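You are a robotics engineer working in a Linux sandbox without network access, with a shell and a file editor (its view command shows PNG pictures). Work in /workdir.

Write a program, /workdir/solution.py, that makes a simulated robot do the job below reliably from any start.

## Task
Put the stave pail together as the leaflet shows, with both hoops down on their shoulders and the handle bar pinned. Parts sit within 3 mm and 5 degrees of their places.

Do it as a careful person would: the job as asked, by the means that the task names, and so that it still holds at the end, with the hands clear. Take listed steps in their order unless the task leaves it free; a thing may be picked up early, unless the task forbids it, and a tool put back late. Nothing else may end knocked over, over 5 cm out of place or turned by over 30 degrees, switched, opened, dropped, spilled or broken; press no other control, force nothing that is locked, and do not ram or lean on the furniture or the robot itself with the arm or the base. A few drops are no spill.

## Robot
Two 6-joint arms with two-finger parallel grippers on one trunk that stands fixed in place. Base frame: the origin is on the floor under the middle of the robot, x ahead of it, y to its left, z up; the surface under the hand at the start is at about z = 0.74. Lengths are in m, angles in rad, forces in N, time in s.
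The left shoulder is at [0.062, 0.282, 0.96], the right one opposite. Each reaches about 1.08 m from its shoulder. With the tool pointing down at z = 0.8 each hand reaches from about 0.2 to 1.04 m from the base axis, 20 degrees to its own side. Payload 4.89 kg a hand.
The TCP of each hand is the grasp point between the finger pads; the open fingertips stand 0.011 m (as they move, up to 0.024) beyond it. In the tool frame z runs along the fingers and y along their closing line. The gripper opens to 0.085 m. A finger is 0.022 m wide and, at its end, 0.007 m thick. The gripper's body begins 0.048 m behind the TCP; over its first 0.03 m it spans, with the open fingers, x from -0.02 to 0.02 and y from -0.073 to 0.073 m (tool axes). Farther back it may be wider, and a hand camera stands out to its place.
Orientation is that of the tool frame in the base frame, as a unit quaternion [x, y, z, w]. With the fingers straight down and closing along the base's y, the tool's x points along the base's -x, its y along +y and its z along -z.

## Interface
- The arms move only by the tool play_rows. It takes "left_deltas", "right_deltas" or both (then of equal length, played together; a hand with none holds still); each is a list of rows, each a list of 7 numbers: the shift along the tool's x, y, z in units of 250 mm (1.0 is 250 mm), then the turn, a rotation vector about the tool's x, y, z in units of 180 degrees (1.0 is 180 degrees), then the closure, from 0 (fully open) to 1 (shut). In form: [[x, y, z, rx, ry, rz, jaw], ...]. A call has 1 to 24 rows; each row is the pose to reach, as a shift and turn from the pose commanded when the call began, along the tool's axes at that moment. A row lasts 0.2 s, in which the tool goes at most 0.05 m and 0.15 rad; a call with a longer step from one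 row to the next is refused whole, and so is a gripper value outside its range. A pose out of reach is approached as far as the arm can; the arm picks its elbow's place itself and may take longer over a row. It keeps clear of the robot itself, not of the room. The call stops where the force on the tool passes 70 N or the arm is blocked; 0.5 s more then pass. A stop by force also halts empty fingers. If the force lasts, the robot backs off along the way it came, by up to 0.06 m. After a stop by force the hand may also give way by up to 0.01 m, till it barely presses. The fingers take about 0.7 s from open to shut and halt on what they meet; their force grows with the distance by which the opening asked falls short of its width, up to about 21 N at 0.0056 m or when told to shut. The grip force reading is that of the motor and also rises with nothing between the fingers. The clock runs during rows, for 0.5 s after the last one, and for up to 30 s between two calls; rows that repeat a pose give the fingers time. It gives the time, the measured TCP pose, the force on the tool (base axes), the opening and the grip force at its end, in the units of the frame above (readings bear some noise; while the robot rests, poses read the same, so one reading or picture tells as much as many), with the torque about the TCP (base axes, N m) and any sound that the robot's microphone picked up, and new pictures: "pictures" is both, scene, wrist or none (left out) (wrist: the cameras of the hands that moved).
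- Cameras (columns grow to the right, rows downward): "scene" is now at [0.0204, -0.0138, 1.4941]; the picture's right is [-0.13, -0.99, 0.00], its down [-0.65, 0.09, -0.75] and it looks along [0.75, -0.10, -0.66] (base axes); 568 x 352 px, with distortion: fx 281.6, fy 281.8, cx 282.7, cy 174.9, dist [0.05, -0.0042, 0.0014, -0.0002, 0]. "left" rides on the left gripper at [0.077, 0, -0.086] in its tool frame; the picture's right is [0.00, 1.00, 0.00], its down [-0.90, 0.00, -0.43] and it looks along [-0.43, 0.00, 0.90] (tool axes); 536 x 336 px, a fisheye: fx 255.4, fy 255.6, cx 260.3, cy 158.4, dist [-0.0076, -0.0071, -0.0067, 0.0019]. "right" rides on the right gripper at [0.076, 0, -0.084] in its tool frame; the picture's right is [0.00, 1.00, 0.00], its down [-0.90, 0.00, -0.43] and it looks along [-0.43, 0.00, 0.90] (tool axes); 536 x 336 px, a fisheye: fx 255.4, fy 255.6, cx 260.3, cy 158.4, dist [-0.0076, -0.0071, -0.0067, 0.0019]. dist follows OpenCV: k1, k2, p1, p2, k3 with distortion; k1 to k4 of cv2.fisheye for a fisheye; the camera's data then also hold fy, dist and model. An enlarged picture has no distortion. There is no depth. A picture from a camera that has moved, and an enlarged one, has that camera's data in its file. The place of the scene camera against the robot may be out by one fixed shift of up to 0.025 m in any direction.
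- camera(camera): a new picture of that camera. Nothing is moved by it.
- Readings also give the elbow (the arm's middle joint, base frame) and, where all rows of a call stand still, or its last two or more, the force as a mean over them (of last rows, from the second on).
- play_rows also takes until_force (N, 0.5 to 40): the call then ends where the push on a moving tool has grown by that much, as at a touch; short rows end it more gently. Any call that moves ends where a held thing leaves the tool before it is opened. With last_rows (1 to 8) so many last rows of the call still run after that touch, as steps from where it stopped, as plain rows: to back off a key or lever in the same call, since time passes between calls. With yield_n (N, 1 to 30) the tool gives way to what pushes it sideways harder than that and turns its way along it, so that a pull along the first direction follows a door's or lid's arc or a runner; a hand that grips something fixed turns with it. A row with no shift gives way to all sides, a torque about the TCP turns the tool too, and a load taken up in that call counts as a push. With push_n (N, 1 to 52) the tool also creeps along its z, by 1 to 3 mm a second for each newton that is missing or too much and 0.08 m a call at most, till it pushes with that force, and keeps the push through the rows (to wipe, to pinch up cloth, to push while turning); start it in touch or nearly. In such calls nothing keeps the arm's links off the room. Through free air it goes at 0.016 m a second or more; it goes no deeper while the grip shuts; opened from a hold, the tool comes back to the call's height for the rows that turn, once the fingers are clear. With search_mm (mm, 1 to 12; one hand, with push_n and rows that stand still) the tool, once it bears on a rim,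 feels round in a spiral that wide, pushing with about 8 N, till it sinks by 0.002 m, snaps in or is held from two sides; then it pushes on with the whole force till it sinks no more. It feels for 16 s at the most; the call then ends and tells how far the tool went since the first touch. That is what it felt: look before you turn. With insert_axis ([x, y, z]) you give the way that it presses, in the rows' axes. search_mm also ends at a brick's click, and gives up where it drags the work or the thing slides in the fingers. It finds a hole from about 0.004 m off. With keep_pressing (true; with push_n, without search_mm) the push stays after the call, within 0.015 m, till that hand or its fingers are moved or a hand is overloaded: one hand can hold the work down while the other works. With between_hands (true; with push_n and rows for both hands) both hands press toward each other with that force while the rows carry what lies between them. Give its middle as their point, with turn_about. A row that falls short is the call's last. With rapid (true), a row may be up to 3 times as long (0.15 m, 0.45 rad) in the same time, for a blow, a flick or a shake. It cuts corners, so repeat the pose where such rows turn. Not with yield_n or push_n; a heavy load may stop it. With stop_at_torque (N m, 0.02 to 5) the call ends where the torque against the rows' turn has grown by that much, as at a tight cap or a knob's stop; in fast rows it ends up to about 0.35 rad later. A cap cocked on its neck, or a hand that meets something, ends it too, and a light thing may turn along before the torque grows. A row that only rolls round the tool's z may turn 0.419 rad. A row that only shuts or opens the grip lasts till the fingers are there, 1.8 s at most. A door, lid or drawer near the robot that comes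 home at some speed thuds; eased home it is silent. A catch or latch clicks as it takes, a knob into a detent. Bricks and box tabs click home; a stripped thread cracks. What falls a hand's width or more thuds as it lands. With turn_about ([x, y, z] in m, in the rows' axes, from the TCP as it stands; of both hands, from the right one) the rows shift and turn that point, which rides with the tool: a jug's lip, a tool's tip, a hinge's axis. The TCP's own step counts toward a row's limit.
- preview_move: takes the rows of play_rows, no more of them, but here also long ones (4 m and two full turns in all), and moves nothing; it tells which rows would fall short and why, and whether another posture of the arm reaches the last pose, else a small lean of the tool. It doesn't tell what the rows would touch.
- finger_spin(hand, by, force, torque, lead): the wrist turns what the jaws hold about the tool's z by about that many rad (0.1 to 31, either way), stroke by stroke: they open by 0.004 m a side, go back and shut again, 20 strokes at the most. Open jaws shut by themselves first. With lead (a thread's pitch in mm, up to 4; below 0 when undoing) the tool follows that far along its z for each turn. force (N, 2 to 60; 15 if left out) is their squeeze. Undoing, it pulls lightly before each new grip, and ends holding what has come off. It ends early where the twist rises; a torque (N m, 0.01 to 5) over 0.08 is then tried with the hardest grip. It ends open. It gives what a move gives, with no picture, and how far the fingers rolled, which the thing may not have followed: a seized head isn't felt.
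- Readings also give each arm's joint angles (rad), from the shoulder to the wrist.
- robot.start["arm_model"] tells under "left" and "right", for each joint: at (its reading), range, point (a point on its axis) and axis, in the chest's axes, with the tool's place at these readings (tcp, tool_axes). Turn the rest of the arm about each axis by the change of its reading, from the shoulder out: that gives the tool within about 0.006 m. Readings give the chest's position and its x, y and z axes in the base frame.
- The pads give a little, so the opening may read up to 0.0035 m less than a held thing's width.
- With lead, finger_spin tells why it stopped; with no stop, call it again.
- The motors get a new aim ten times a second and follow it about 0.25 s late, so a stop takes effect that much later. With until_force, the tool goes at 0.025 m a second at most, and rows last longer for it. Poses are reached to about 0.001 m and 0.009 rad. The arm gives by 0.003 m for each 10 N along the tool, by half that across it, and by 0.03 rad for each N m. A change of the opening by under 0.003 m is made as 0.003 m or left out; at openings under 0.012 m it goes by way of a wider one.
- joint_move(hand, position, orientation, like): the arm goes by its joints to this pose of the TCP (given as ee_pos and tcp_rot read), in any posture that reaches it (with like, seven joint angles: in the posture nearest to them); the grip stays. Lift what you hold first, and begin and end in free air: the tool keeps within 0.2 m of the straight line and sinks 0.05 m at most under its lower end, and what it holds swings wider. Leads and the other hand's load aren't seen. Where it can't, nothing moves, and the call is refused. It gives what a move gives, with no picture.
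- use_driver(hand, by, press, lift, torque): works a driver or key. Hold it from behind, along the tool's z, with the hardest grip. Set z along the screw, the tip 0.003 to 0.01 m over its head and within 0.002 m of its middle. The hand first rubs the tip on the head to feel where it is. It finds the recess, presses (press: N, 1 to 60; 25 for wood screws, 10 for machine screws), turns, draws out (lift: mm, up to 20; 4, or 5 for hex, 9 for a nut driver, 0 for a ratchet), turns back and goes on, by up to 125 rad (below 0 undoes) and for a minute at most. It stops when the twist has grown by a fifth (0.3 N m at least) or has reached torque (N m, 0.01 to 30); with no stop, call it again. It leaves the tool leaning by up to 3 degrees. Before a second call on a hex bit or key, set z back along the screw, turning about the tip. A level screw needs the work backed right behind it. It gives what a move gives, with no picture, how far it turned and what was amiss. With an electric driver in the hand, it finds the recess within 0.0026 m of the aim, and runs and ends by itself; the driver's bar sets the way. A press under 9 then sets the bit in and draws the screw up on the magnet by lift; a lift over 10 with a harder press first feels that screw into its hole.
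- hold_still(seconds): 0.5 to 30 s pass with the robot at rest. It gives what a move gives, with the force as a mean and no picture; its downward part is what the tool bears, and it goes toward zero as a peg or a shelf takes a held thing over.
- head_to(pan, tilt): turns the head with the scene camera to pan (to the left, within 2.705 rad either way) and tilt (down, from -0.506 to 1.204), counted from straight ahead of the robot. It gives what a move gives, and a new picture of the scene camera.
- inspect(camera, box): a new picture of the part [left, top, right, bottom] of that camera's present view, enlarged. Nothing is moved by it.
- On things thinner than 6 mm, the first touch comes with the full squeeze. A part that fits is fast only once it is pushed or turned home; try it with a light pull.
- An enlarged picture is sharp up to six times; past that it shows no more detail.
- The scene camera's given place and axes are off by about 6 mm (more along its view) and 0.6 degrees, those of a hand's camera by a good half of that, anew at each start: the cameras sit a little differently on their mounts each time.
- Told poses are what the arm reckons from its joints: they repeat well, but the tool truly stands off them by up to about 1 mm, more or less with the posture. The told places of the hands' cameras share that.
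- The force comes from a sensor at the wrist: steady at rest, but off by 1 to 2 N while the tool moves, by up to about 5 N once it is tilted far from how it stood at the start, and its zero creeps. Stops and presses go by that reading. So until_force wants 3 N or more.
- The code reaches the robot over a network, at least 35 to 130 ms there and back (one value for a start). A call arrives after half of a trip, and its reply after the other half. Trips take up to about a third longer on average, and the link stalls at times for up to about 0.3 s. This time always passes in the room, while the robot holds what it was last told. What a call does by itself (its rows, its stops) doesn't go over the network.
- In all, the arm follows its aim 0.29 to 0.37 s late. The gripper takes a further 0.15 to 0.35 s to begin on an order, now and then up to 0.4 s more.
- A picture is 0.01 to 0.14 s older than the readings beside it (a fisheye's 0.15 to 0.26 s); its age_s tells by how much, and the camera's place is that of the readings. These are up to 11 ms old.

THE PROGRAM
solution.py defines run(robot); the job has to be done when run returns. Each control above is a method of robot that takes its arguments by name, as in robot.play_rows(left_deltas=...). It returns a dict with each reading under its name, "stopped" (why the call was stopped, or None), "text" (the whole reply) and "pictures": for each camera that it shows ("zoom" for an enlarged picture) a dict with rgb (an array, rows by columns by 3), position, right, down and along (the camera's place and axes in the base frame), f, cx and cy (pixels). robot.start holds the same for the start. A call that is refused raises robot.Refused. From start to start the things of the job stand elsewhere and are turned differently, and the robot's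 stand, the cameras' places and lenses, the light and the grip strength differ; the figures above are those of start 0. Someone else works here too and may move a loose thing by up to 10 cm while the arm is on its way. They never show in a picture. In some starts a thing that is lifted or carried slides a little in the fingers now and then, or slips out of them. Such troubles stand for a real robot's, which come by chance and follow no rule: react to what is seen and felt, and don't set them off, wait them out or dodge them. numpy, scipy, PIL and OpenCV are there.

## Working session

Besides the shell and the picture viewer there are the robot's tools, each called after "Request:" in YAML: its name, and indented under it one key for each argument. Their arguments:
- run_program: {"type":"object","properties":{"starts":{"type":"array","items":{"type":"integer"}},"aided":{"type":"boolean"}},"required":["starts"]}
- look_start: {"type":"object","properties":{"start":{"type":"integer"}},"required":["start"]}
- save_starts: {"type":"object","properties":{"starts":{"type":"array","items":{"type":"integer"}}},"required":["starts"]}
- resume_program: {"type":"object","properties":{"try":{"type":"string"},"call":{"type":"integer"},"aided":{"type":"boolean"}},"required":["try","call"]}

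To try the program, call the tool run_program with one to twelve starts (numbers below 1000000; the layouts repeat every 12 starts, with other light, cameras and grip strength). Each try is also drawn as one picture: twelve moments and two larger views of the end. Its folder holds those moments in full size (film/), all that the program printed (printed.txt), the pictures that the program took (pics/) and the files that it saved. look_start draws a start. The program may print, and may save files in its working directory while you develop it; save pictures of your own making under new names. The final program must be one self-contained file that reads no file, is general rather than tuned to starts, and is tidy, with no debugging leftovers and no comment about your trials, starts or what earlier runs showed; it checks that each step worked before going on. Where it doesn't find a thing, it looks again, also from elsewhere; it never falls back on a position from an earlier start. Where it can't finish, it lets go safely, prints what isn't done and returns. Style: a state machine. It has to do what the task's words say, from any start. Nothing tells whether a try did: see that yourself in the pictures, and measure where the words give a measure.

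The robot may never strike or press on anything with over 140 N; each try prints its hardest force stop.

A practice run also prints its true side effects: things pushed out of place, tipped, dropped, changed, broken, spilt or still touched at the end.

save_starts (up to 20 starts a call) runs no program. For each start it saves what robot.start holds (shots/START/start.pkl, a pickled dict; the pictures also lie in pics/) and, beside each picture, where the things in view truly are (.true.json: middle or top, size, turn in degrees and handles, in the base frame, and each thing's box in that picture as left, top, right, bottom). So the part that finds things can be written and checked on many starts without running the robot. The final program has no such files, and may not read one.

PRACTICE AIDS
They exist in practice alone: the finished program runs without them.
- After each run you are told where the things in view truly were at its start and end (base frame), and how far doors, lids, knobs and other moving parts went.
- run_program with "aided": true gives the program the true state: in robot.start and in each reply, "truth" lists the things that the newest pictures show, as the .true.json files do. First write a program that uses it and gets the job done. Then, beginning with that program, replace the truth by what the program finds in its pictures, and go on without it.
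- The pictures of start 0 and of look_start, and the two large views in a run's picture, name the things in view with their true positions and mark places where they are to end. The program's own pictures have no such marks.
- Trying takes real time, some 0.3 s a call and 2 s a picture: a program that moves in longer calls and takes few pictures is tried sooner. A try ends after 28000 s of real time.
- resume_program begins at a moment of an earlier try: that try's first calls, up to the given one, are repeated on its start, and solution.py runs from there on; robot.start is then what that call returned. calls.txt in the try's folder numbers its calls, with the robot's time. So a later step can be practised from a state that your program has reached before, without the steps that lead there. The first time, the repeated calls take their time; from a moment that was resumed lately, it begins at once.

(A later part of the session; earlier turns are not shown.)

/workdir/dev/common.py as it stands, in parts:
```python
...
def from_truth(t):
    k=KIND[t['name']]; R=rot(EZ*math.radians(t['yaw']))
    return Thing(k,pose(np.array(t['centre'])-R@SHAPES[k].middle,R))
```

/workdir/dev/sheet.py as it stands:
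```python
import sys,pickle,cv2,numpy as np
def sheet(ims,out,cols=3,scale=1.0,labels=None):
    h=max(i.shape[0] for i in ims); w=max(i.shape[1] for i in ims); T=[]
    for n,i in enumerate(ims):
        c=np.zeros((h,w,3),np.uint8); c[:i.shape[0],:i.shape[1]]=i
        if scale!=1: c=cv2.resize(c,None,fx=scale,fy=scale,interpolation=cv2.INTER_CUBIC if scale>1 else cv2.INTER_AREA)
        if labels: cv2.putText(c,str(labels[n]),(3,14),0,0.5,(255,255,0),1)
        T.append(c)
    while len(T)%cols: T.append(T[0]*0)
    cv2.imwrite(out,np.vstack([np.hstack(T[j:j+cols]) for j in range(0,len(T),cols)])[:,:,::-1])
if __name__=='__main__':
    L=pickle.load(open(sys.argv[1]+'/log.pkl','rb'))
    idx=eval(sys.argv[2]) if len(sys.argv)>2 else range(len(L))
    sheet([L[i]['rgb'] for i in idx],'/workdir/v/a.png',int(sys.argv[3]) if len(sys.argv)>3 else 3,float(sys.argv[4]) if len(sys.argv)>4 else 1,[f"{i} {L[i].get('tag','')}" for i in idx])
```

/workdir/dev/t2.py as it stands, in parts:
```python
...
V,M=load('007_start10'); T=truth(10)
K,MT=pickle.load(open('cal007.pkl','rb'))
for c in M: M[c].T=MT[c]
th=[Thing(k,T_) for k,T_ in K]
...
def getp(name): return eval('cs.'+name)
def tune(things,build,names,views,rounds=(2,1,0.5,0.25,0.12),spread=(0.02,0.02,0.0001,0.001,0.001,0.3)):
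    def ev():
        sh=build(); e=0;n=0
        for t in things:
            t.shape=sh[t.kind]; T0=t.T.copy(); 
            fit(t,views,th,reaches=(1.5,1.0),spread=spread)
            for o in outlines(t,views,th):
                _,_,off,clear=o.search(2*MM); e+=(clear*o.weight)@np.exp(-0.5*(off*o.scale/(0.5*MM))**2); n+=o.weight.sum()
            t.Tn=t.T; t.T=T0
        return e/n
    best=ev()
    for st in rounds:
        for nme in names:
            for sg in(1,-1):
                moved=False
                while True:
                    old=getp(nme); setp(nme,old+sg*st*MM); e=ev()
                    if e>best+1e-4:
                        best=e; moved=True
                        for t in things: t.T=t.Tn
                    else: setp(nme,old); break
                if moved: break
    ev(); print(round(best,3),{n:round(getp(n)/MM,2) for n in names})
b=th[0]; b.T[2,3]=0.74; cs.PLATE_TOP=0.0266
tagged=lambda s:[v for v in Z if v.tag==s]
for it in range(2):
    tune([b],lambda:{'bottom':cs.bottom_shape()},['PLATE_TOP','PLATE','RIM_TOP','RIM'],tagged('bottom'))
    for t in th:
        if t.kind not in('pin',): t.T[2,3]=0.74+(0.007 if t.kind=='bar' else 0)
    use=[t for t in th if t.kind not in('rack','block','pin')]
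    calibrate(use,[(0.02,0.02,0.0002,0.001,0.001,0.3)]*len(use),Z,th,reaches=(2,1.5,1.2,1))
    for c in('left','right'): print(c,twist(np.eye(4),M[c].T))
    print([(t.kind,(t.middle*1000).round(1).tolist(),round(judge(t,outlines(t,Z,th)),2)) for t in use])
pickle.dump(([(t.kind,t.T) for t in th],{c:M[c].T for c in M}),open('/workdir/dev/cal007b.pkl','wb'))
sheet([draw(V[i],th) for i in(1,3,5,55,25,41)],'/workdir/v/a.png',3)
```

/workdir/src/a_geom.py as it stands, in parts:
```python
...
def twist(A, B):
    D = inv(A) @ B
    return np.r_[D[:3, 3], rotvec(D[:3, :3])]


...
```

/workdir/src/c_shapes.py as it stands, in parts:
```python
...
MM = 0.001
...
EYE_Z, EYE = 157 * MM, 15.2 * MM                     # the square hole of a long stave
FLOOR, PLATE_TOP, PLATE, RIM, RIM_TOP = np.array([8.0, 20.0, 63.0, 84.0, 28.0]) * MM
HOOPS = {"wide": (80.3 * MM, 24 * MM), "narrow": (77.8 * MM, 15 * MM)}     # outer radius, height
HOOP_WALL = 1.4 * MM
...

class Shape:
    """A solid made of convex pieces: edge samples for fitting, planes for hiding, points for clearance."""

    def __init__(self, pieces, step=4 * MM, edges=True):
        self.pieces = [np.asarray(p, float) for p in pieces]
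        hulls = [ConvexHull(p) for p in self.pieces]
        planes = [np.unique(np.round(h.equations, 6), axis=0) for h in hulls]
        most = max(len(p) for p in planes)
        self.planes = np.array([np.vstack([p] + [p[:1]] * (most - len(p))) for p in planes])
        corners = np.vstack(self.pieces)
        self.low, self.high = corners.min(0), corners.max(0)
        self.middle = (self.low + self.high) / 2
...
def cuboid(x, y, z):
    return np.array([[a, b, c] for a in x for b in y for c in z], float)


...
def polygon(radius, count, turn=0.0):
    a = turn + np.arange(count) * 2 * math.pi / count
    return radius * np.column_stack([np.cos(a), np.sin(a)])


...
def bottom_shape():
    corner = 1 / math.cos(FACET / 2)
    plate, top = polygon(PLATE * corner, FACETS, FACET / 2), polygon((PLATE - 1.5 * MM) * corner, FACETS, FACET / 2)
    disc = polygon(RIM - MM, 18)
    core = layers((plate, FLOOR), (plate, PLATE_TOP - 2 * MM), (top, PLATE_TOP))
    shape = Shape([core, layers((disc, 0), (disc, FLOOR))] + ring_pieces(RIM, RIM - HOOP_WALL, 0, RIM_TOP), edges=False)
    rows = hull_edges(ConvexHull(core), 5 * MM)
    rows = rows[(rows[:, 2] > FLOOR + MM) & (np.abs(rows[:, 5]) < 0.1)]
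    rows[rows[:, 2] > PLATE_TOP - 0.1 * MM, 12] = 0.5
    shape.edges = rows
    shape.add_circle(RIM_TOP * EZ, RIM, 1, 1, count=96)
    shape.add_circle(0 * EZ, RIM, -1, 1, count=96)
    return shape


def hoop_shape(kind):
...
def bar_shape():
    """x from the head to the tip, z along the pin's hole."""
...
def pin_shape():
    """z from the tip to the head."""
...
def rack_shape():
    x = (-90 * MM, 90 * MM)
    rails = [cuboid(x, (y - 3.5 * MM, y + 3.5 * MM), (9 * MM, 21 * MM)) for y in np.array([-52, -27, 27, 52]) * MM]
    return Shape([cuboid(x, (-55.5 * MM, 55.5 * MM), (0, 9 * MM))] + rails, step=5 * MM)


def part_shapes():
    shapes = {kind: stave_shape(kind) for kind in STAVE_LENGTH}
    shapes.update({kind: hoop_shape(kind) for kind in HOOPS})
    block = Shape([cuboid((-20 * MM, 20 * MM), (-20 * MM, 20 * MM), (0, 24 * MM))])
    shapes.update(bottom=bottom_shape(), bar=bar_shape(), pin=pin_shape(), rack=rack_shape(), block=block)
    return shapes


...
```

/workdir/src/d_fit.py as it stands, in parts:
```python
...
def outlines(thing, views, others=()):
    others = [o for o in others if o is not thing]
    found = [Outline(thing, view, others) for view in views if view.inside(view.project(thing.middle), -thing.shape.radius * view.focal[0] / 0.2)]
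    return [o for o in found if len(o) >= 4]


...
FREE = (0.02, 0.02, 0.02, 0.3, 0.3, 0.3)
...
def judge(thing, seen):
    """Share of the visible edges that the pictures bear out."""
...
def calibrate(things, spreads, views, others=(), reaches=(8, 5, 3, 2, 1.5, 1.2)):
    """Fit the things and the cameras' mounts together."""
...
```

View /workdir/v/a.png

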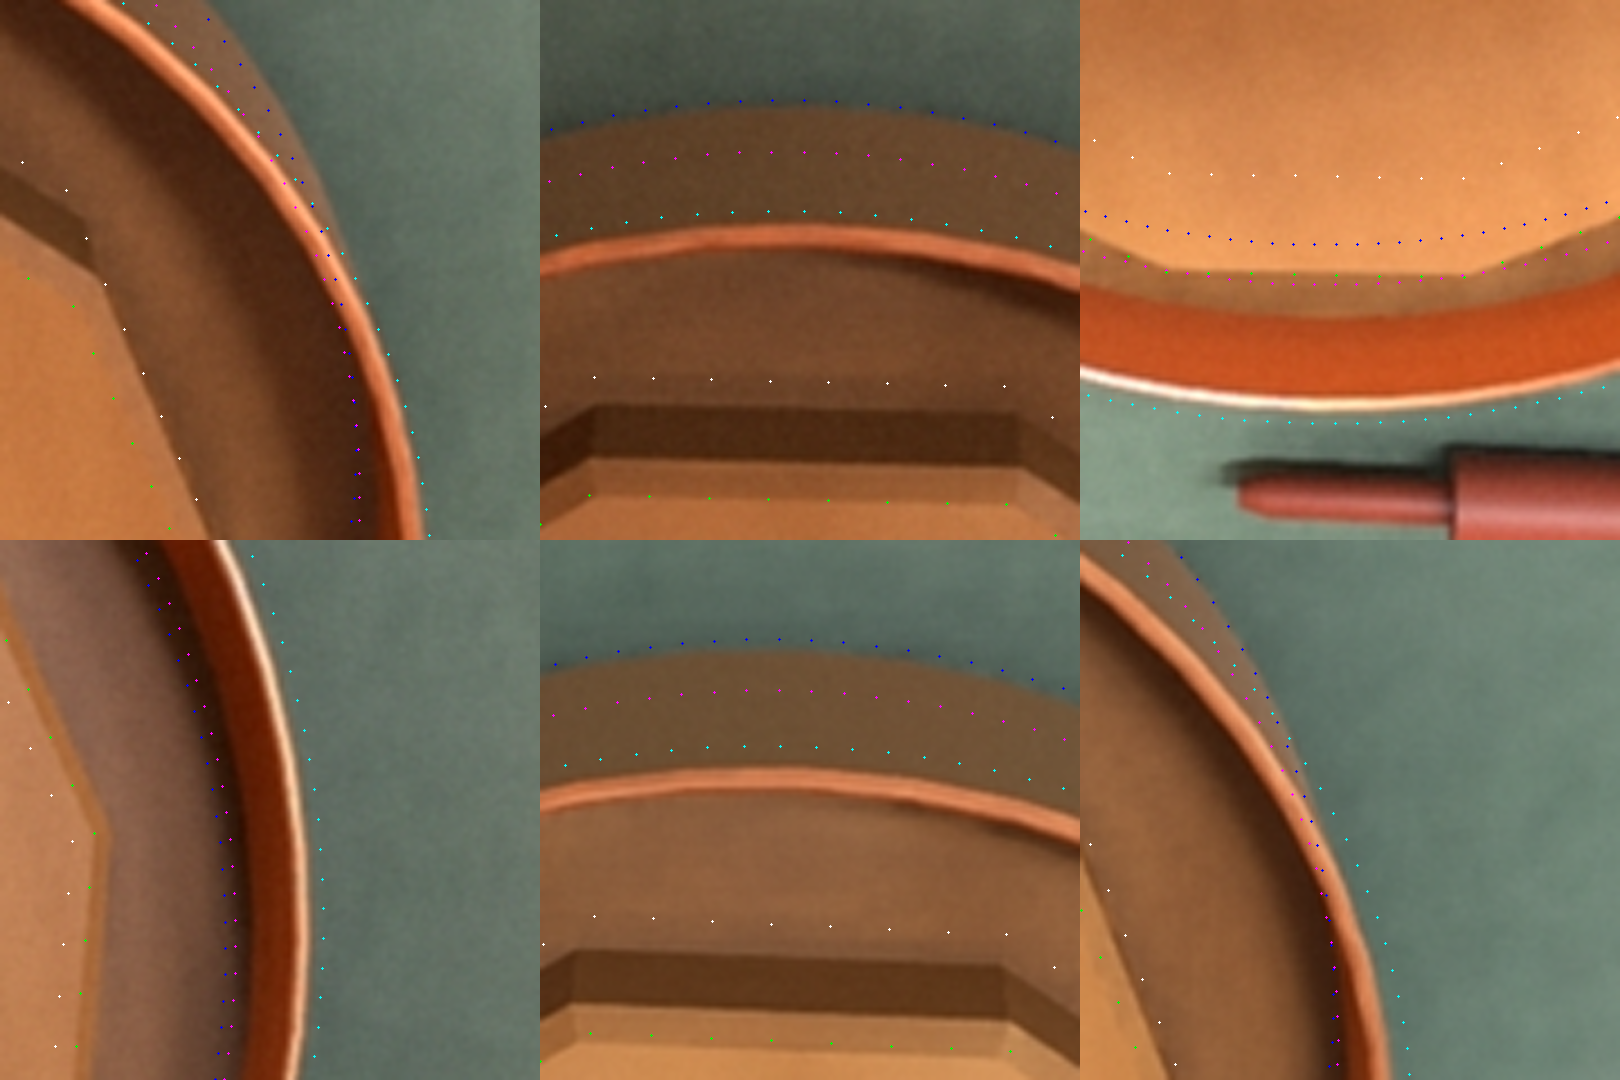

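```bash
cd /workdir; python3 - <<'EOF'
s=open('src/c_shapes.py').read()
s=s.replace("FLOOR, PLATE_TOP, PLATE, RIM, RIM_TOP = np.array([8.0, 20.0, 63.0, 84.0, 28.0]) * MM","FLOOR, PLATE_EDGE, PLATE_TOP, RIM_TOP = np.array([13.0, 23.0, 26.0, 28.0]) * MM\nPLATE_FLAT, PLATE, RIM = np.array([61.5, 63.5, 82.3]) * MM")
s=s.replace("polygon((PLATE - 1.5 * MM) * corner","polygon(PLATE_FLAT * corner").replace("(plate, PLATE_TOP - 2 * MM)","(plate, PLATE_EDGE)")
s=s.replace("""    rows = rows[(rows[:, 2] > FLOOR + MM) & (np.abs(rows[:, 5]) < 0.1)]
    rows[rows[:, 2] > PLATE_TOP - 0.1 * MM, 12] = 0.5
""","""    rows = rows[np.abs(rows[:, 5]) < 0.1]
    rows[:, 12] = 0.5
""")
s=s.replace('''HOOPS = {"wide": (80.3 * MM, 24 * MM), "narrow": (77.8 * MM, 15 * MM)}''','''HOOPS = {"wide": [80.3 * MM, 24 * MM], "narrow": [77.8 * MM, 15 * MM]}''')
s=s.replace('''    x = (-90 * MM, 90 * MM)
    rails = [cuboid(x, (y - 3.5 * MM, y + 3.5 * MM), (9 * MM, 21 * MM)) for y in np.array([-52, -27, 27, 52]) * MM]
    return Shape([cuboid(x, (-55.5 * MM, 55.5 * MM), (0, 9 * MM))] + rails, step=5 * MM)''','''    length, width, floor, top, outer, inner, rail = RACK
    x = (-length, length)
    rails = [cuboid(x, (y - rail, y + rail), (floor, top)) for y in (-outer, -inner, inner, outer)]
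    return Shape([cuboid(x, (-width, width), (0, floor))] + rails, step=5 * MM)''')
s=s.replace("\n\n\nclass Shape:","\nRACK = np.array([90, 55.5, 9, 21, 52, 27, 3.5]) * MM\nBLOCK = np.array([20.0, 22.0]) * MM\n\n\nclass Shape:",1)
s=s.replace("cuboid((-20 * MM, 20 * MM), (-20 * MM, 20 * MM), (0, 24 * MM))","cuboid((-BLOCK[0], BLOCK[0]), (-BLOCK[0], BLOCK[0]), (0, BLOCK[1]))")
open('src/c_shapes.py','w').write(s)
s=open('dev/common.py').read()
s=s.replace("R=rot(EZ*math.radians(t['yaw']))","R=rot(EZ*math.radians(t['yaw']+(180 if 'stave' in t['name'] else 0)))")
open('dev/common.py','w').write(s)
s=open('dev/t2.py').read()
s=s[:s.index("b=th[0];")].replace('cal007.pkl','cal007b.pkl')
s+='''
tagged=lambda s:[v for v in Z if v.tag==s]
get=lambda k:[t for t in th if t.kind==k]
for it in range(2):
    R=(1,0.5,0.25,0.12) if it==0 else (0.3,0.1)
    tune(get('bottom'),lambda:{'bottom':cs.bottom_shape()},['FLOOR','PLATE_EDGE','PLATE_TOP','PLATE_FLAT','PLATE','RIM_TOP','RIM'],tagged('bottom'),R)
    for k in('wide','narrow'): tune(get(k),lambda:{k:cs.hoop_shape(k)},[f'HOOPS["{k}"][0]',f'HOOPS["{k}"][1]','HOOP_WALL'],tagged(k),R)
    tune(get('rack'),lambda:{'rack':cs.rack_shape()},[f'RACK[{i}]' for i in range(7)],tagged('rack'),R)
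    tune(get('bar'),lambda:{'bar':cs.bar_shape()},['BAR_SIDE','BAR_END','BAR_NECK','BAR_HOLE'],tagged('bar'),R)
    tune(get('pin'),lambda:{'pin':cs.pin_shape()},['PIN_SHAFT','PIN_HEAD','PIN_R','PIN_HEAD_R'],tagged('pin')+tagged('bottom'),R,FREE)
    tune(get('block'),lambda:{'block':cs.Shape([cuboid((-cs.BLOCK[0],cs.BLOCK[0]),(-cs.BLOCK[0],cs.BLOCK[0]),(0,cs.BLOCK[1]))])},['BLOCK[0]','BLOCK[1]'],tagged('block'),R)
    for t in th:
        if t.kind not in('pin',): t.T[2,3]=0.74+(0.007 if t.kind=='bar' else 0)
    use=[t for t in th if t.kind not in('pin',)]
    calibrate(use,[(0.02,0.02,0.0002,0.001,0.001,0.3)]*len(use),Z,th,reaches=(2,1.5,1.2,1))
    for c in('left','right'): print(c,twist(np.eye(4),M[c].T))
print([(t.kind,(t.middle*1000).round(1).tolist(),round(float(judge(t,outlines(t,Z,th))),2)) for t in use])
pickle.dump(([(t.kind,t.T) for t in th],{c:M[c].T for c in M}),open('/workdir/dev/cal007c.pkl','wb'))
'''
s=s.replace("round(getp(n)/MM,2)","round(float(getp(n)/MM),2)")
open('dev/t2.py','w').write(s)
EOF
cd dev; time python3 t2.py
```

```text
0.72 0.48 | 0.7 0.55 | 0.67 0.6 | 0.58 0.44 | 0.0 0.0 | 0.83 0.43 | 0.78 0.5 | 0.82 0.41 | 0.76 0.56 | 0.73 0.46 | 0.65 0.34 | 
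0.614 {'FLOOR': 12.62, 'PLATE_EDGE': 24.75, 'PLATE_TOP': 26.0, 'PLATE_FLAT': 62.0, 'PLATE': 63.62, 'RIM_TOP': 28.0, 'RIM': 82.55}
0.897 {'HOOPS["wide"][0]': 80.18, 'HOOPS["wide"][1]': 23.75, 'HOOP_WALL': 1.28}
0.914 {'HOOPS["narrow"][0]': 77.8, 'HOOPS["narrow"][1]': 14.99, 'HOOP_WALL': 1.28}
0.844 {'RACK[0]': 92.62, 'RACK[1]': 59.24, 'RACK[2]': 9.49, 'RACK[3]': 19.63, 'RACK[4]': 52.75, 'RACK[5]': 27.75, 'RACK[6]': 3.5}
0.91 {'BAR_SIDE': 14.0, 'BAR_END': 97.5, 'BAR_NECK': -82.38, 'BAR_HOLE': 81.25}
0.659 {'PIN_SHAFT': 26.12, 'PIN_HEAD': 26.12, 'PIN_R': 2.85, 'PIN_HEAD_R': 6.87}
0.977 {'BLOCK[0]': 20.25, 'BLOCK[1]': 22.0}
left [ 0.0018  0.0033 -0.0041 -0.001  -0.0079  0.0025]
right [-0.0011  0.0029 -0.0012  0.0045  0.009  -0.007 ]
0.621 {'FLOOR': 12.82, 'PLATE_EDGE': 24.65, 'PLATE_TOP': 26.3, 'PLATE_FLAT': 62.0, 'PLATE': 63.72, 'RIM_TOP': 28.1, 'RIM': 82.65}
0.905 {'HOOPS["wide"][0]': 80.08, 'HOOPS["wide"][1]': 23.85, 'HOOP_WALL': 1.28}
0.904 {'HOOPS["narrow"][0]': 77.8, 'HOOPS["narrow"][1]': 14.99, 'HOOP_WALL': 1.28}
0.854 {'RACK[0]': 92.62, 'RACK[1]': 59.14, 'RACK[2]': 8.99, 'RACK[3]': 19.43, 'RACK[4]': 52.75, 'RACK[5]': 27.75, 'RACK[6]': 3.5}
0.91 {'BAR_SIDE': 14.0, 'BAR_END': 97.5, 'BAR_NECK': -82.38, 'BAR_HOLE': 81.25}
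0.663 {'PIN_SHAFT': 26.62, 'PIN_HEAD': 26.12, 'PIN_R': 2.75, 'PIN_HEAD_R': 6.87}
0.977 {'BLOCK[0]': 20.25, 'BLOCK[1]': 22.0}
left [ 0.0018  0.0034 -0.0039 -0.0007 -0.0078  0.0024]
right [-0.0013  0.003  -0.0012  0.0047  0.0094 -0.0068]
[('bottom', [689.9, 17.6, 753.8], 0.63), ('short', [515.3, -170.9, 800.0], 0.67), ('short', [847.8, -73.8, 800.0], 0.69), ('short', [626.5, -144.5, 800.0], 0.68), ('short', [879.2, -2.0, 800.0], 0.58), ('short', [831.0, -351.0, 800.0], 0.0), ('short', [909.2, 352.1, 800.0], 0.82), ('short', [858.6, 423.2, 800.0], 0.77), ('short', [883.5, 295.0, 800.0], 0.82), ('long', [875.8, 73.2, 829.0], 0.75), ('short', [875.9, 186.0, 800.0], 0.72), ('short', [813.7, 122.4, 800.1], 0.63), ('wide', [579.0, 304.6, 751.8], 0.77), ('narrow', [579.2, -296.1, 747.2], 0.9), ('bar', [527.4, 40.2, 746.9], 0.86), ('rack', [771.2, 255.5, 749.6], 0.71), ('block', [536.1, -94.9, 751.0], 0.65)]
real	0m31.662s
user	0m32.396s
sys	0m0.346s
```

```bash
cd /workdir && ls -la . src dev && wc -l src/*.py dev/*.py
```

```text
.:
total 44
drwxr-xr-x  9 agent agent 4096 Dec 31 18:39 .
drwxr-xr-x 22 root  root  4096 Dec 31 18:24 ..
drwxr-xr-x  3 agent agent 4096 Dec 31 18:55 dev
drwxr-xr-x  2 agent agent 4096 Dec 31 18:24 pics
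drwxr-xr-x 19 agent agent 4096 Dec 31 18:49 runs
drwxr-xr-x 14 agent agent 4096 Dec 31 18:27 shots
-rw-r--r--  1 agent agent 1234 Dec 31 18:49 solution.py
drwxr-xr-x  3 agent agent 4096 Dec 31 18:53 src
drwxr-xr-x  3 agent agent 4096 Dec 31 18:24 start0
drwxr-xr-x  2 agent agent 4096 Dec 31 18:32 v

dev:
total 52
drwxr-xr-x 3 agent agent 4096 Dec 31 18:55 .
drwxr-xr-x 9 agent agent 4096 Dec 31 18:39 ..
drwxr-xr-x 2 agent agent 4096 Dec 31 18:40 __pycache__
-rw-r--r-- 1 agent agent 3632 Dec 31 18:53 cal007.pkl
-rw-r--r-- 1 agent agent 3632 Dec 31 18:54 cal007b.pkl
-rw-r--r-- 1 agent agent 3632 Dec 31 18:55 cal007c.pkl
-rw-r--r-- 1 agent agent 1821 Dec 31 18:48 colstat.py
-rw-r--r-- 1 agent agent 2010 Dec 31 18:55 common.py
-rw-r--r-- 1 agent agent 3425 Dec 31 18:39 explore_lib.py
-rw-r--r-- 1 agent agent 1325 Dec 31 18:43 rect.py
-rw-r--r-- 1 agent agent  938 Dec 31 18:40 sheet.py
-rw-r--r-- 1 agent agent  842 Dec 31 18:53 t1.py
-rw-r--r-- 1 agent agent 3091 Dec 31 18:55 t2.py

src:
total 48
drwxr-xr-x 3 agent agent  4096 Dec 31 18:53 .
drwxr-xr-x 9 agent agent  4096 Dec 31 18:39 ..
drwxr-xr-x 2 agent agent  4096 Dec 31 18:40 __pycache__
-rw-r--r-- 1 agent agent  5150 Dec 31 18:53 a_geom.py
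-rw-r--r-- 1 agent agent  3441 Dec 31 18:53 b_camera.py
-rw-r--r-- 1 agent agent 10816 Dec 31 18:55 c_shapes.py
-rw-r--r-- 1 agent agent 11486 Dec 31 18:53 d_fit.py
  153 src/a_geom.py
   85 src/b_camera.py
  249 src/c_shapes.py
  260 src/d_fit.py
   31 dev/colstat.py
   36 dev/common.py
   61 dev/explore_lib.py
   22 dev/rect.py
   14 dev/sheet.py
   16 dev/t1.py
   59 dev/t2.py
  986 total
```

```bash
cd /workdir && cat src/a_geom.py src/b_camera.py
```

```text
import math

import cv2
import numpy as np
from scipy import ndimage, optimize
from scipy.spatial import ConvexHull, cKDTree
from scipy.spatial.transform import Rotation

# ---------------------------------------------------------------- geometry

EX, EY, EZ = np.eye(3)
DOWN = np.diag([-1.0, 1.0, -1.0])


def unit(v):
    v = np.asarray(v, float)
    return v / (np.linalg.norm(v, axis=-1, keepdims=True) + 1e-12)


def rot(vec):
    return cv2.Rodrigues(np.asarray(vec, float).reshape(3, 1))[0]


def rotvec(R):
    return Rotation.from_matrix(R).as_rotvec()


def pose(p=(0, 0, 0), R=None):
    T = np.eye(4)
    T[:3, 3] = p
    if R is not None:
        T[:3, :3] = R
    return T


def inv(T):
    return pose(-T[:3, :3].T @ T[:3, 3], T[:3, :3].T)


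def apply(T, pts):
    return pts @ T[:3, :3].T + T[:3, 3]


def shifted(T, d):
    return pose(T[:3, 3] + d, T[:3, :3])


def nudged(T, d):
    """T moved by the twist d (shift, then rotation vector) in its own axes."""
    return T @ pose(d[:3], rot(d[3:]))


def twist(A, B):
    D = inv(A) @ B
    return np.r_[D[:3, 3], rotvec(D[:3, :3])]


def gap(A, B):
    d = twist(A, B)
    return np.linalg.norm(d[:3]), np.linalg.norm(d[3:])


def between(A, B, t):
    return nudged(A, twist(A, B) * t)


def frame(z, x):
    z = unit(z)
    x = unit(x - z * (x @ z))
    return np.column_stack([x, np.cross(z, x), z])


def heading(a):
    return np.array([math.cos(a), math.sin(a), 0.0])


def yaw_of(T):
    return math.atan2(T[1, 0], T[0, 0])


def tilt_of(T):
    return math.acos(np.clip(T[2, 2], -1, 1))


def wrap(a, period=2 * math.pi):
    return (a + period / 2) % period - period / 2


def axis_turns(axis, angles):
    return Rotation.from_rotvec(np.outer(angles, axis)).as_matrix()


# -------------------------------------------------------------- kinematics

class Kinematics:
    """Closed-form model of one arm; the right arm is the left one's mirror image."""

    JOINTS = [0, 1, 3, 4, 5, 6]

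    def __init__(self, model, chest):
        point = np.array(model["point"])[self.JOINTS]
        axis = np.array(model["axis"])[self.JOINTS]
        side = axis[1]
        flat = lambda v: np.linalg.norm(v - side * (v @ side))
        self.chest = chest
        self.sign = math.copysign(1.0, point[0, 1])
        self.mirror = np.array([1.0, self.sign, 1.0])
        self.base = np.r_[point[0, :2], point[1, 2]] * self.mirror
        self.upper = flat(point[2] - point[1])
        self.fore = flat(point[3] - point[2])
        self.offset = abs((point[4] - point[0]) @ side)
        self.knuckle = (point[5] - point[4]) @ axis[4] * self.sign
        self.hand = abs((np.array(model["tcp"]) - point[4]) @ axis[5])
        self.limits = np.array(model["range"])[self.JOINTS]

    def forward(self, q):
        """Tool poses and link points (shoulder, elbow, three wrist joints) for rows of joint angles."""
        q = np.atleast_2d(q)
        swing = axis_turns(EZ, -q[:, 0])
        ex, ey = swing[:, :, 0], swing[:, :, 1]
        up = lambda a: ex * np.sin(a)[:, None] + EZ * np.cos(a)[:, None]
        pitch = q[:, 1] + q[:, 2] - q[:, 3]
        R = swing @ axis_turns(EY, pitch) @ axis_turns(EX, q[:, 4] - math.pi / 2) @ axis_turns(EZ, q[:, 5]) @ DOWN
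        elbow = self.base + self.upper * up(q[:, 1])
        wrist1 = elbow + self.fore * up(q[:, 1] + q[:, 2])
        wrist2 = wrist1 - self.offset * ey
        wrist3 = wrist2 + self.knuckle * up(pitch + math.pi / 2)
        T = np.tile(np.eye(4), (len(q), 1, 1))
        T[:, :3, 3] = (wrist3 + self.hand * R[:, :, 2]) * self.mirror
        T[:, :3, :3] = R * np.outer(self.mirror, self.mirror)
        links = np.stack([np.broadcast_to(self.base, elbow.shape), elbow, wrist1, wrist2, wrist3], 1)
        return self.chest @ T, apply(self.chest, links * self.mirror)

    def inverse(self, T):
        """Joint angles for tool poses, and for each whether it is comfortably within reach."""
        T = inv(self.chest) @ np.reshape(T, (-1, 4, 4))
        R = T[:, :3, :3] * np.outer(self.mirror, self.mirror)
        w = T[:, :3, 3] * self.mirror - self.hand * R[:, :, 2] - self.base
        rho = np.maximum(np.hypot(w[:, 0], w[:, 1]), self.offset + 1e-6)
        psi = np.arctan2(w[:, 1], w[:, 0]) + np.arcsin(self.offset / rho)
        local = axis_turns(EZ, -psi) @ R
        z = local[:, :, 2]
        q5 = np.arccos(np.clip(-z[:, 1], -1, 1))
        pitch = np.arctan2(-z[:, 0], -z[:, 2])
        roll = axis_turns(EX, math.pi / 2 - q5) @ axis_turns(EY, -pitch) @ local @ DOWN
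        out = np.sqrt(rho ** 2 - self.offset ** 2) - self.knuckle * np.cos(pitch)
        up = w[:, 2] + self.knuckle * np.sin(pitch)
        bend = (out ** 2 + up ** 2 - self.upper ** 2 - self.fore ** 2) / (2 * self.upper * self.fore)
        q3 = np.arccos(np.clip(bend, -1, 1))
        q2 = np.arctan2(out, up) - np.arctan2(self.fore * np.sin(q3), self.upper + self.fore * np.cos(q3))
        q = np.column_stack([-psi, q2, q3, q2 + q3 - pitch, q5, np.arctan2(roll[:, 1, 0], roll[:, 0, 0])])
        ok = np.all((q > self.limits[:, 0] + 0.06) & (q < self.limits[:, 1] - 0.06), 1)
        return q, ok & (q3 > 0.25) & (np.sin(q5) > 0.3)
from a_geom import *  # dev

# ----------------------------------------------------------------- cameras

class View:
    """One picture with its lens and place. `mount` is the camera's shared, calibrated correction."""

    def __init__(self, picture, mount, grippers=()):
        self.rgb = picture["rgb"]
        self.told = pose(picture["position"], tidy(np.array([picture[k] for k in ("right", "down", "along")]).T))
        self.focal = np.array([picture["f"], picture.get("fy", picture["f"])])
        self.centre = np.array([picture["cx"], picture["cy"]])
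        self.model = picture.get("model")
        self.dist = picture.get("dist")
        self.mount = mount
        self.grippers = grippers
        self.size = np.array(self.rgb.shape[1::-1])
        self.cache = {}

    @property
    def pose(self):
        return self.told @ self.mount.T

    def pixels(self, c):
        """Pixels of points given in the camera's own axes."""
        if self.model == "fisheye":
            r = np.hypot(c[..., 0], c[..., 1]) + 1e-9
            t = np.arctan2(r, c[..., 2])
            k, s = self.dist, np.minimum(t * t, 1.6)
            scale = t * (1 + s * (k[0] + s * (k[1] + s * (k[2] + s * k[3])))) / r
            return c[..., :2] * scale[..., None] * self.focal + self.centre
        n = c[..., :2] / np.maximum(c[..., 2:], 1e-3)
        if self.model == "radial":
            k, x, y = self.dist, n[..., 0], n[..., 1]
            s = np.minimum(x * x + y * y, 4)
            g = 1 + s * (k[0] + s * (k[1] + s * k[4]))
            n = np.stack([x * g + 2 * k[2] * x * y + k[3] * (s + 2 * x * x),
                          y * g + k[2] * (s + 2 * y * y) + 2 * k[3] * x * y], -1)
        return n * self.focal + self.centre

    def project(self, pts):
        return self.pixels(apply(inv(self.pose), pts))

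    def rays(self, px):
        n = (np.asarray(px, float) - self.centre) / self.focal
        if self.model == "fisheye":
            r = np.linalg.norm(n, axis=-1) + 1e-9
            t, k = r, self.dist
            for _ in range(4):
                s = np.minimum(t * t, 1.6)
                t = r / (1 + s * (k[0] + s * (k[1] + s * (k[2] + s * k[3]))))
            c = np.concatenate([n * (np.sin(t) / r)[..., None], np.cos(t)[..., None]], -1)
        else:
            c = np.concatenate([n, np.ones_like(n[..., :1])], -1)
            for _ in range(5 if self.model else 0):
                c[..., :2] += (px - self.pixels(c)) / self.focal
        return unit(c) @ self.pose[:3, :3].T

    def on_plane(self, px, z):
        d, o = self.rays(px), self.pose[:3, 3]
        return o + d * ((z - o[2]) / np.minimum(d[..., 2], -1e-3))[..., None]

    def inside(self, px, margin=0):
        return np.all((px >= margin) & (px <= self.size - 1 - margin), -1)


def tidy(R):
    u, _, vt = np.linalg.svd(R)
    return u @ vt


class Mount:
    """How a camera truly sits against its told place."""

    def __init__(self):
        self.T = np.eye(4)
        self.table_colour = np.array([100.0, 122.0, 106.0])


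def sample(image, px, mode=cv2.INTER_LINEAR, outside=0):
    flat = np.asarray(px, np.float32).reshape(-1, 2)
    padded = np.zeros((-(-max(len(flat), 1) // 512) * 512, 2), np.float32)
    padded[:len(flat)] = flat
    out = cv2.remap(image, padded.reshape(-1, 512, 2), None, mode, borderValue=(outside,) * 4)
    return out.reshape((-1,) + image.shape[2:])[:len(flat)].reshape(px.shape[:-1] + image.shape[2:])
```

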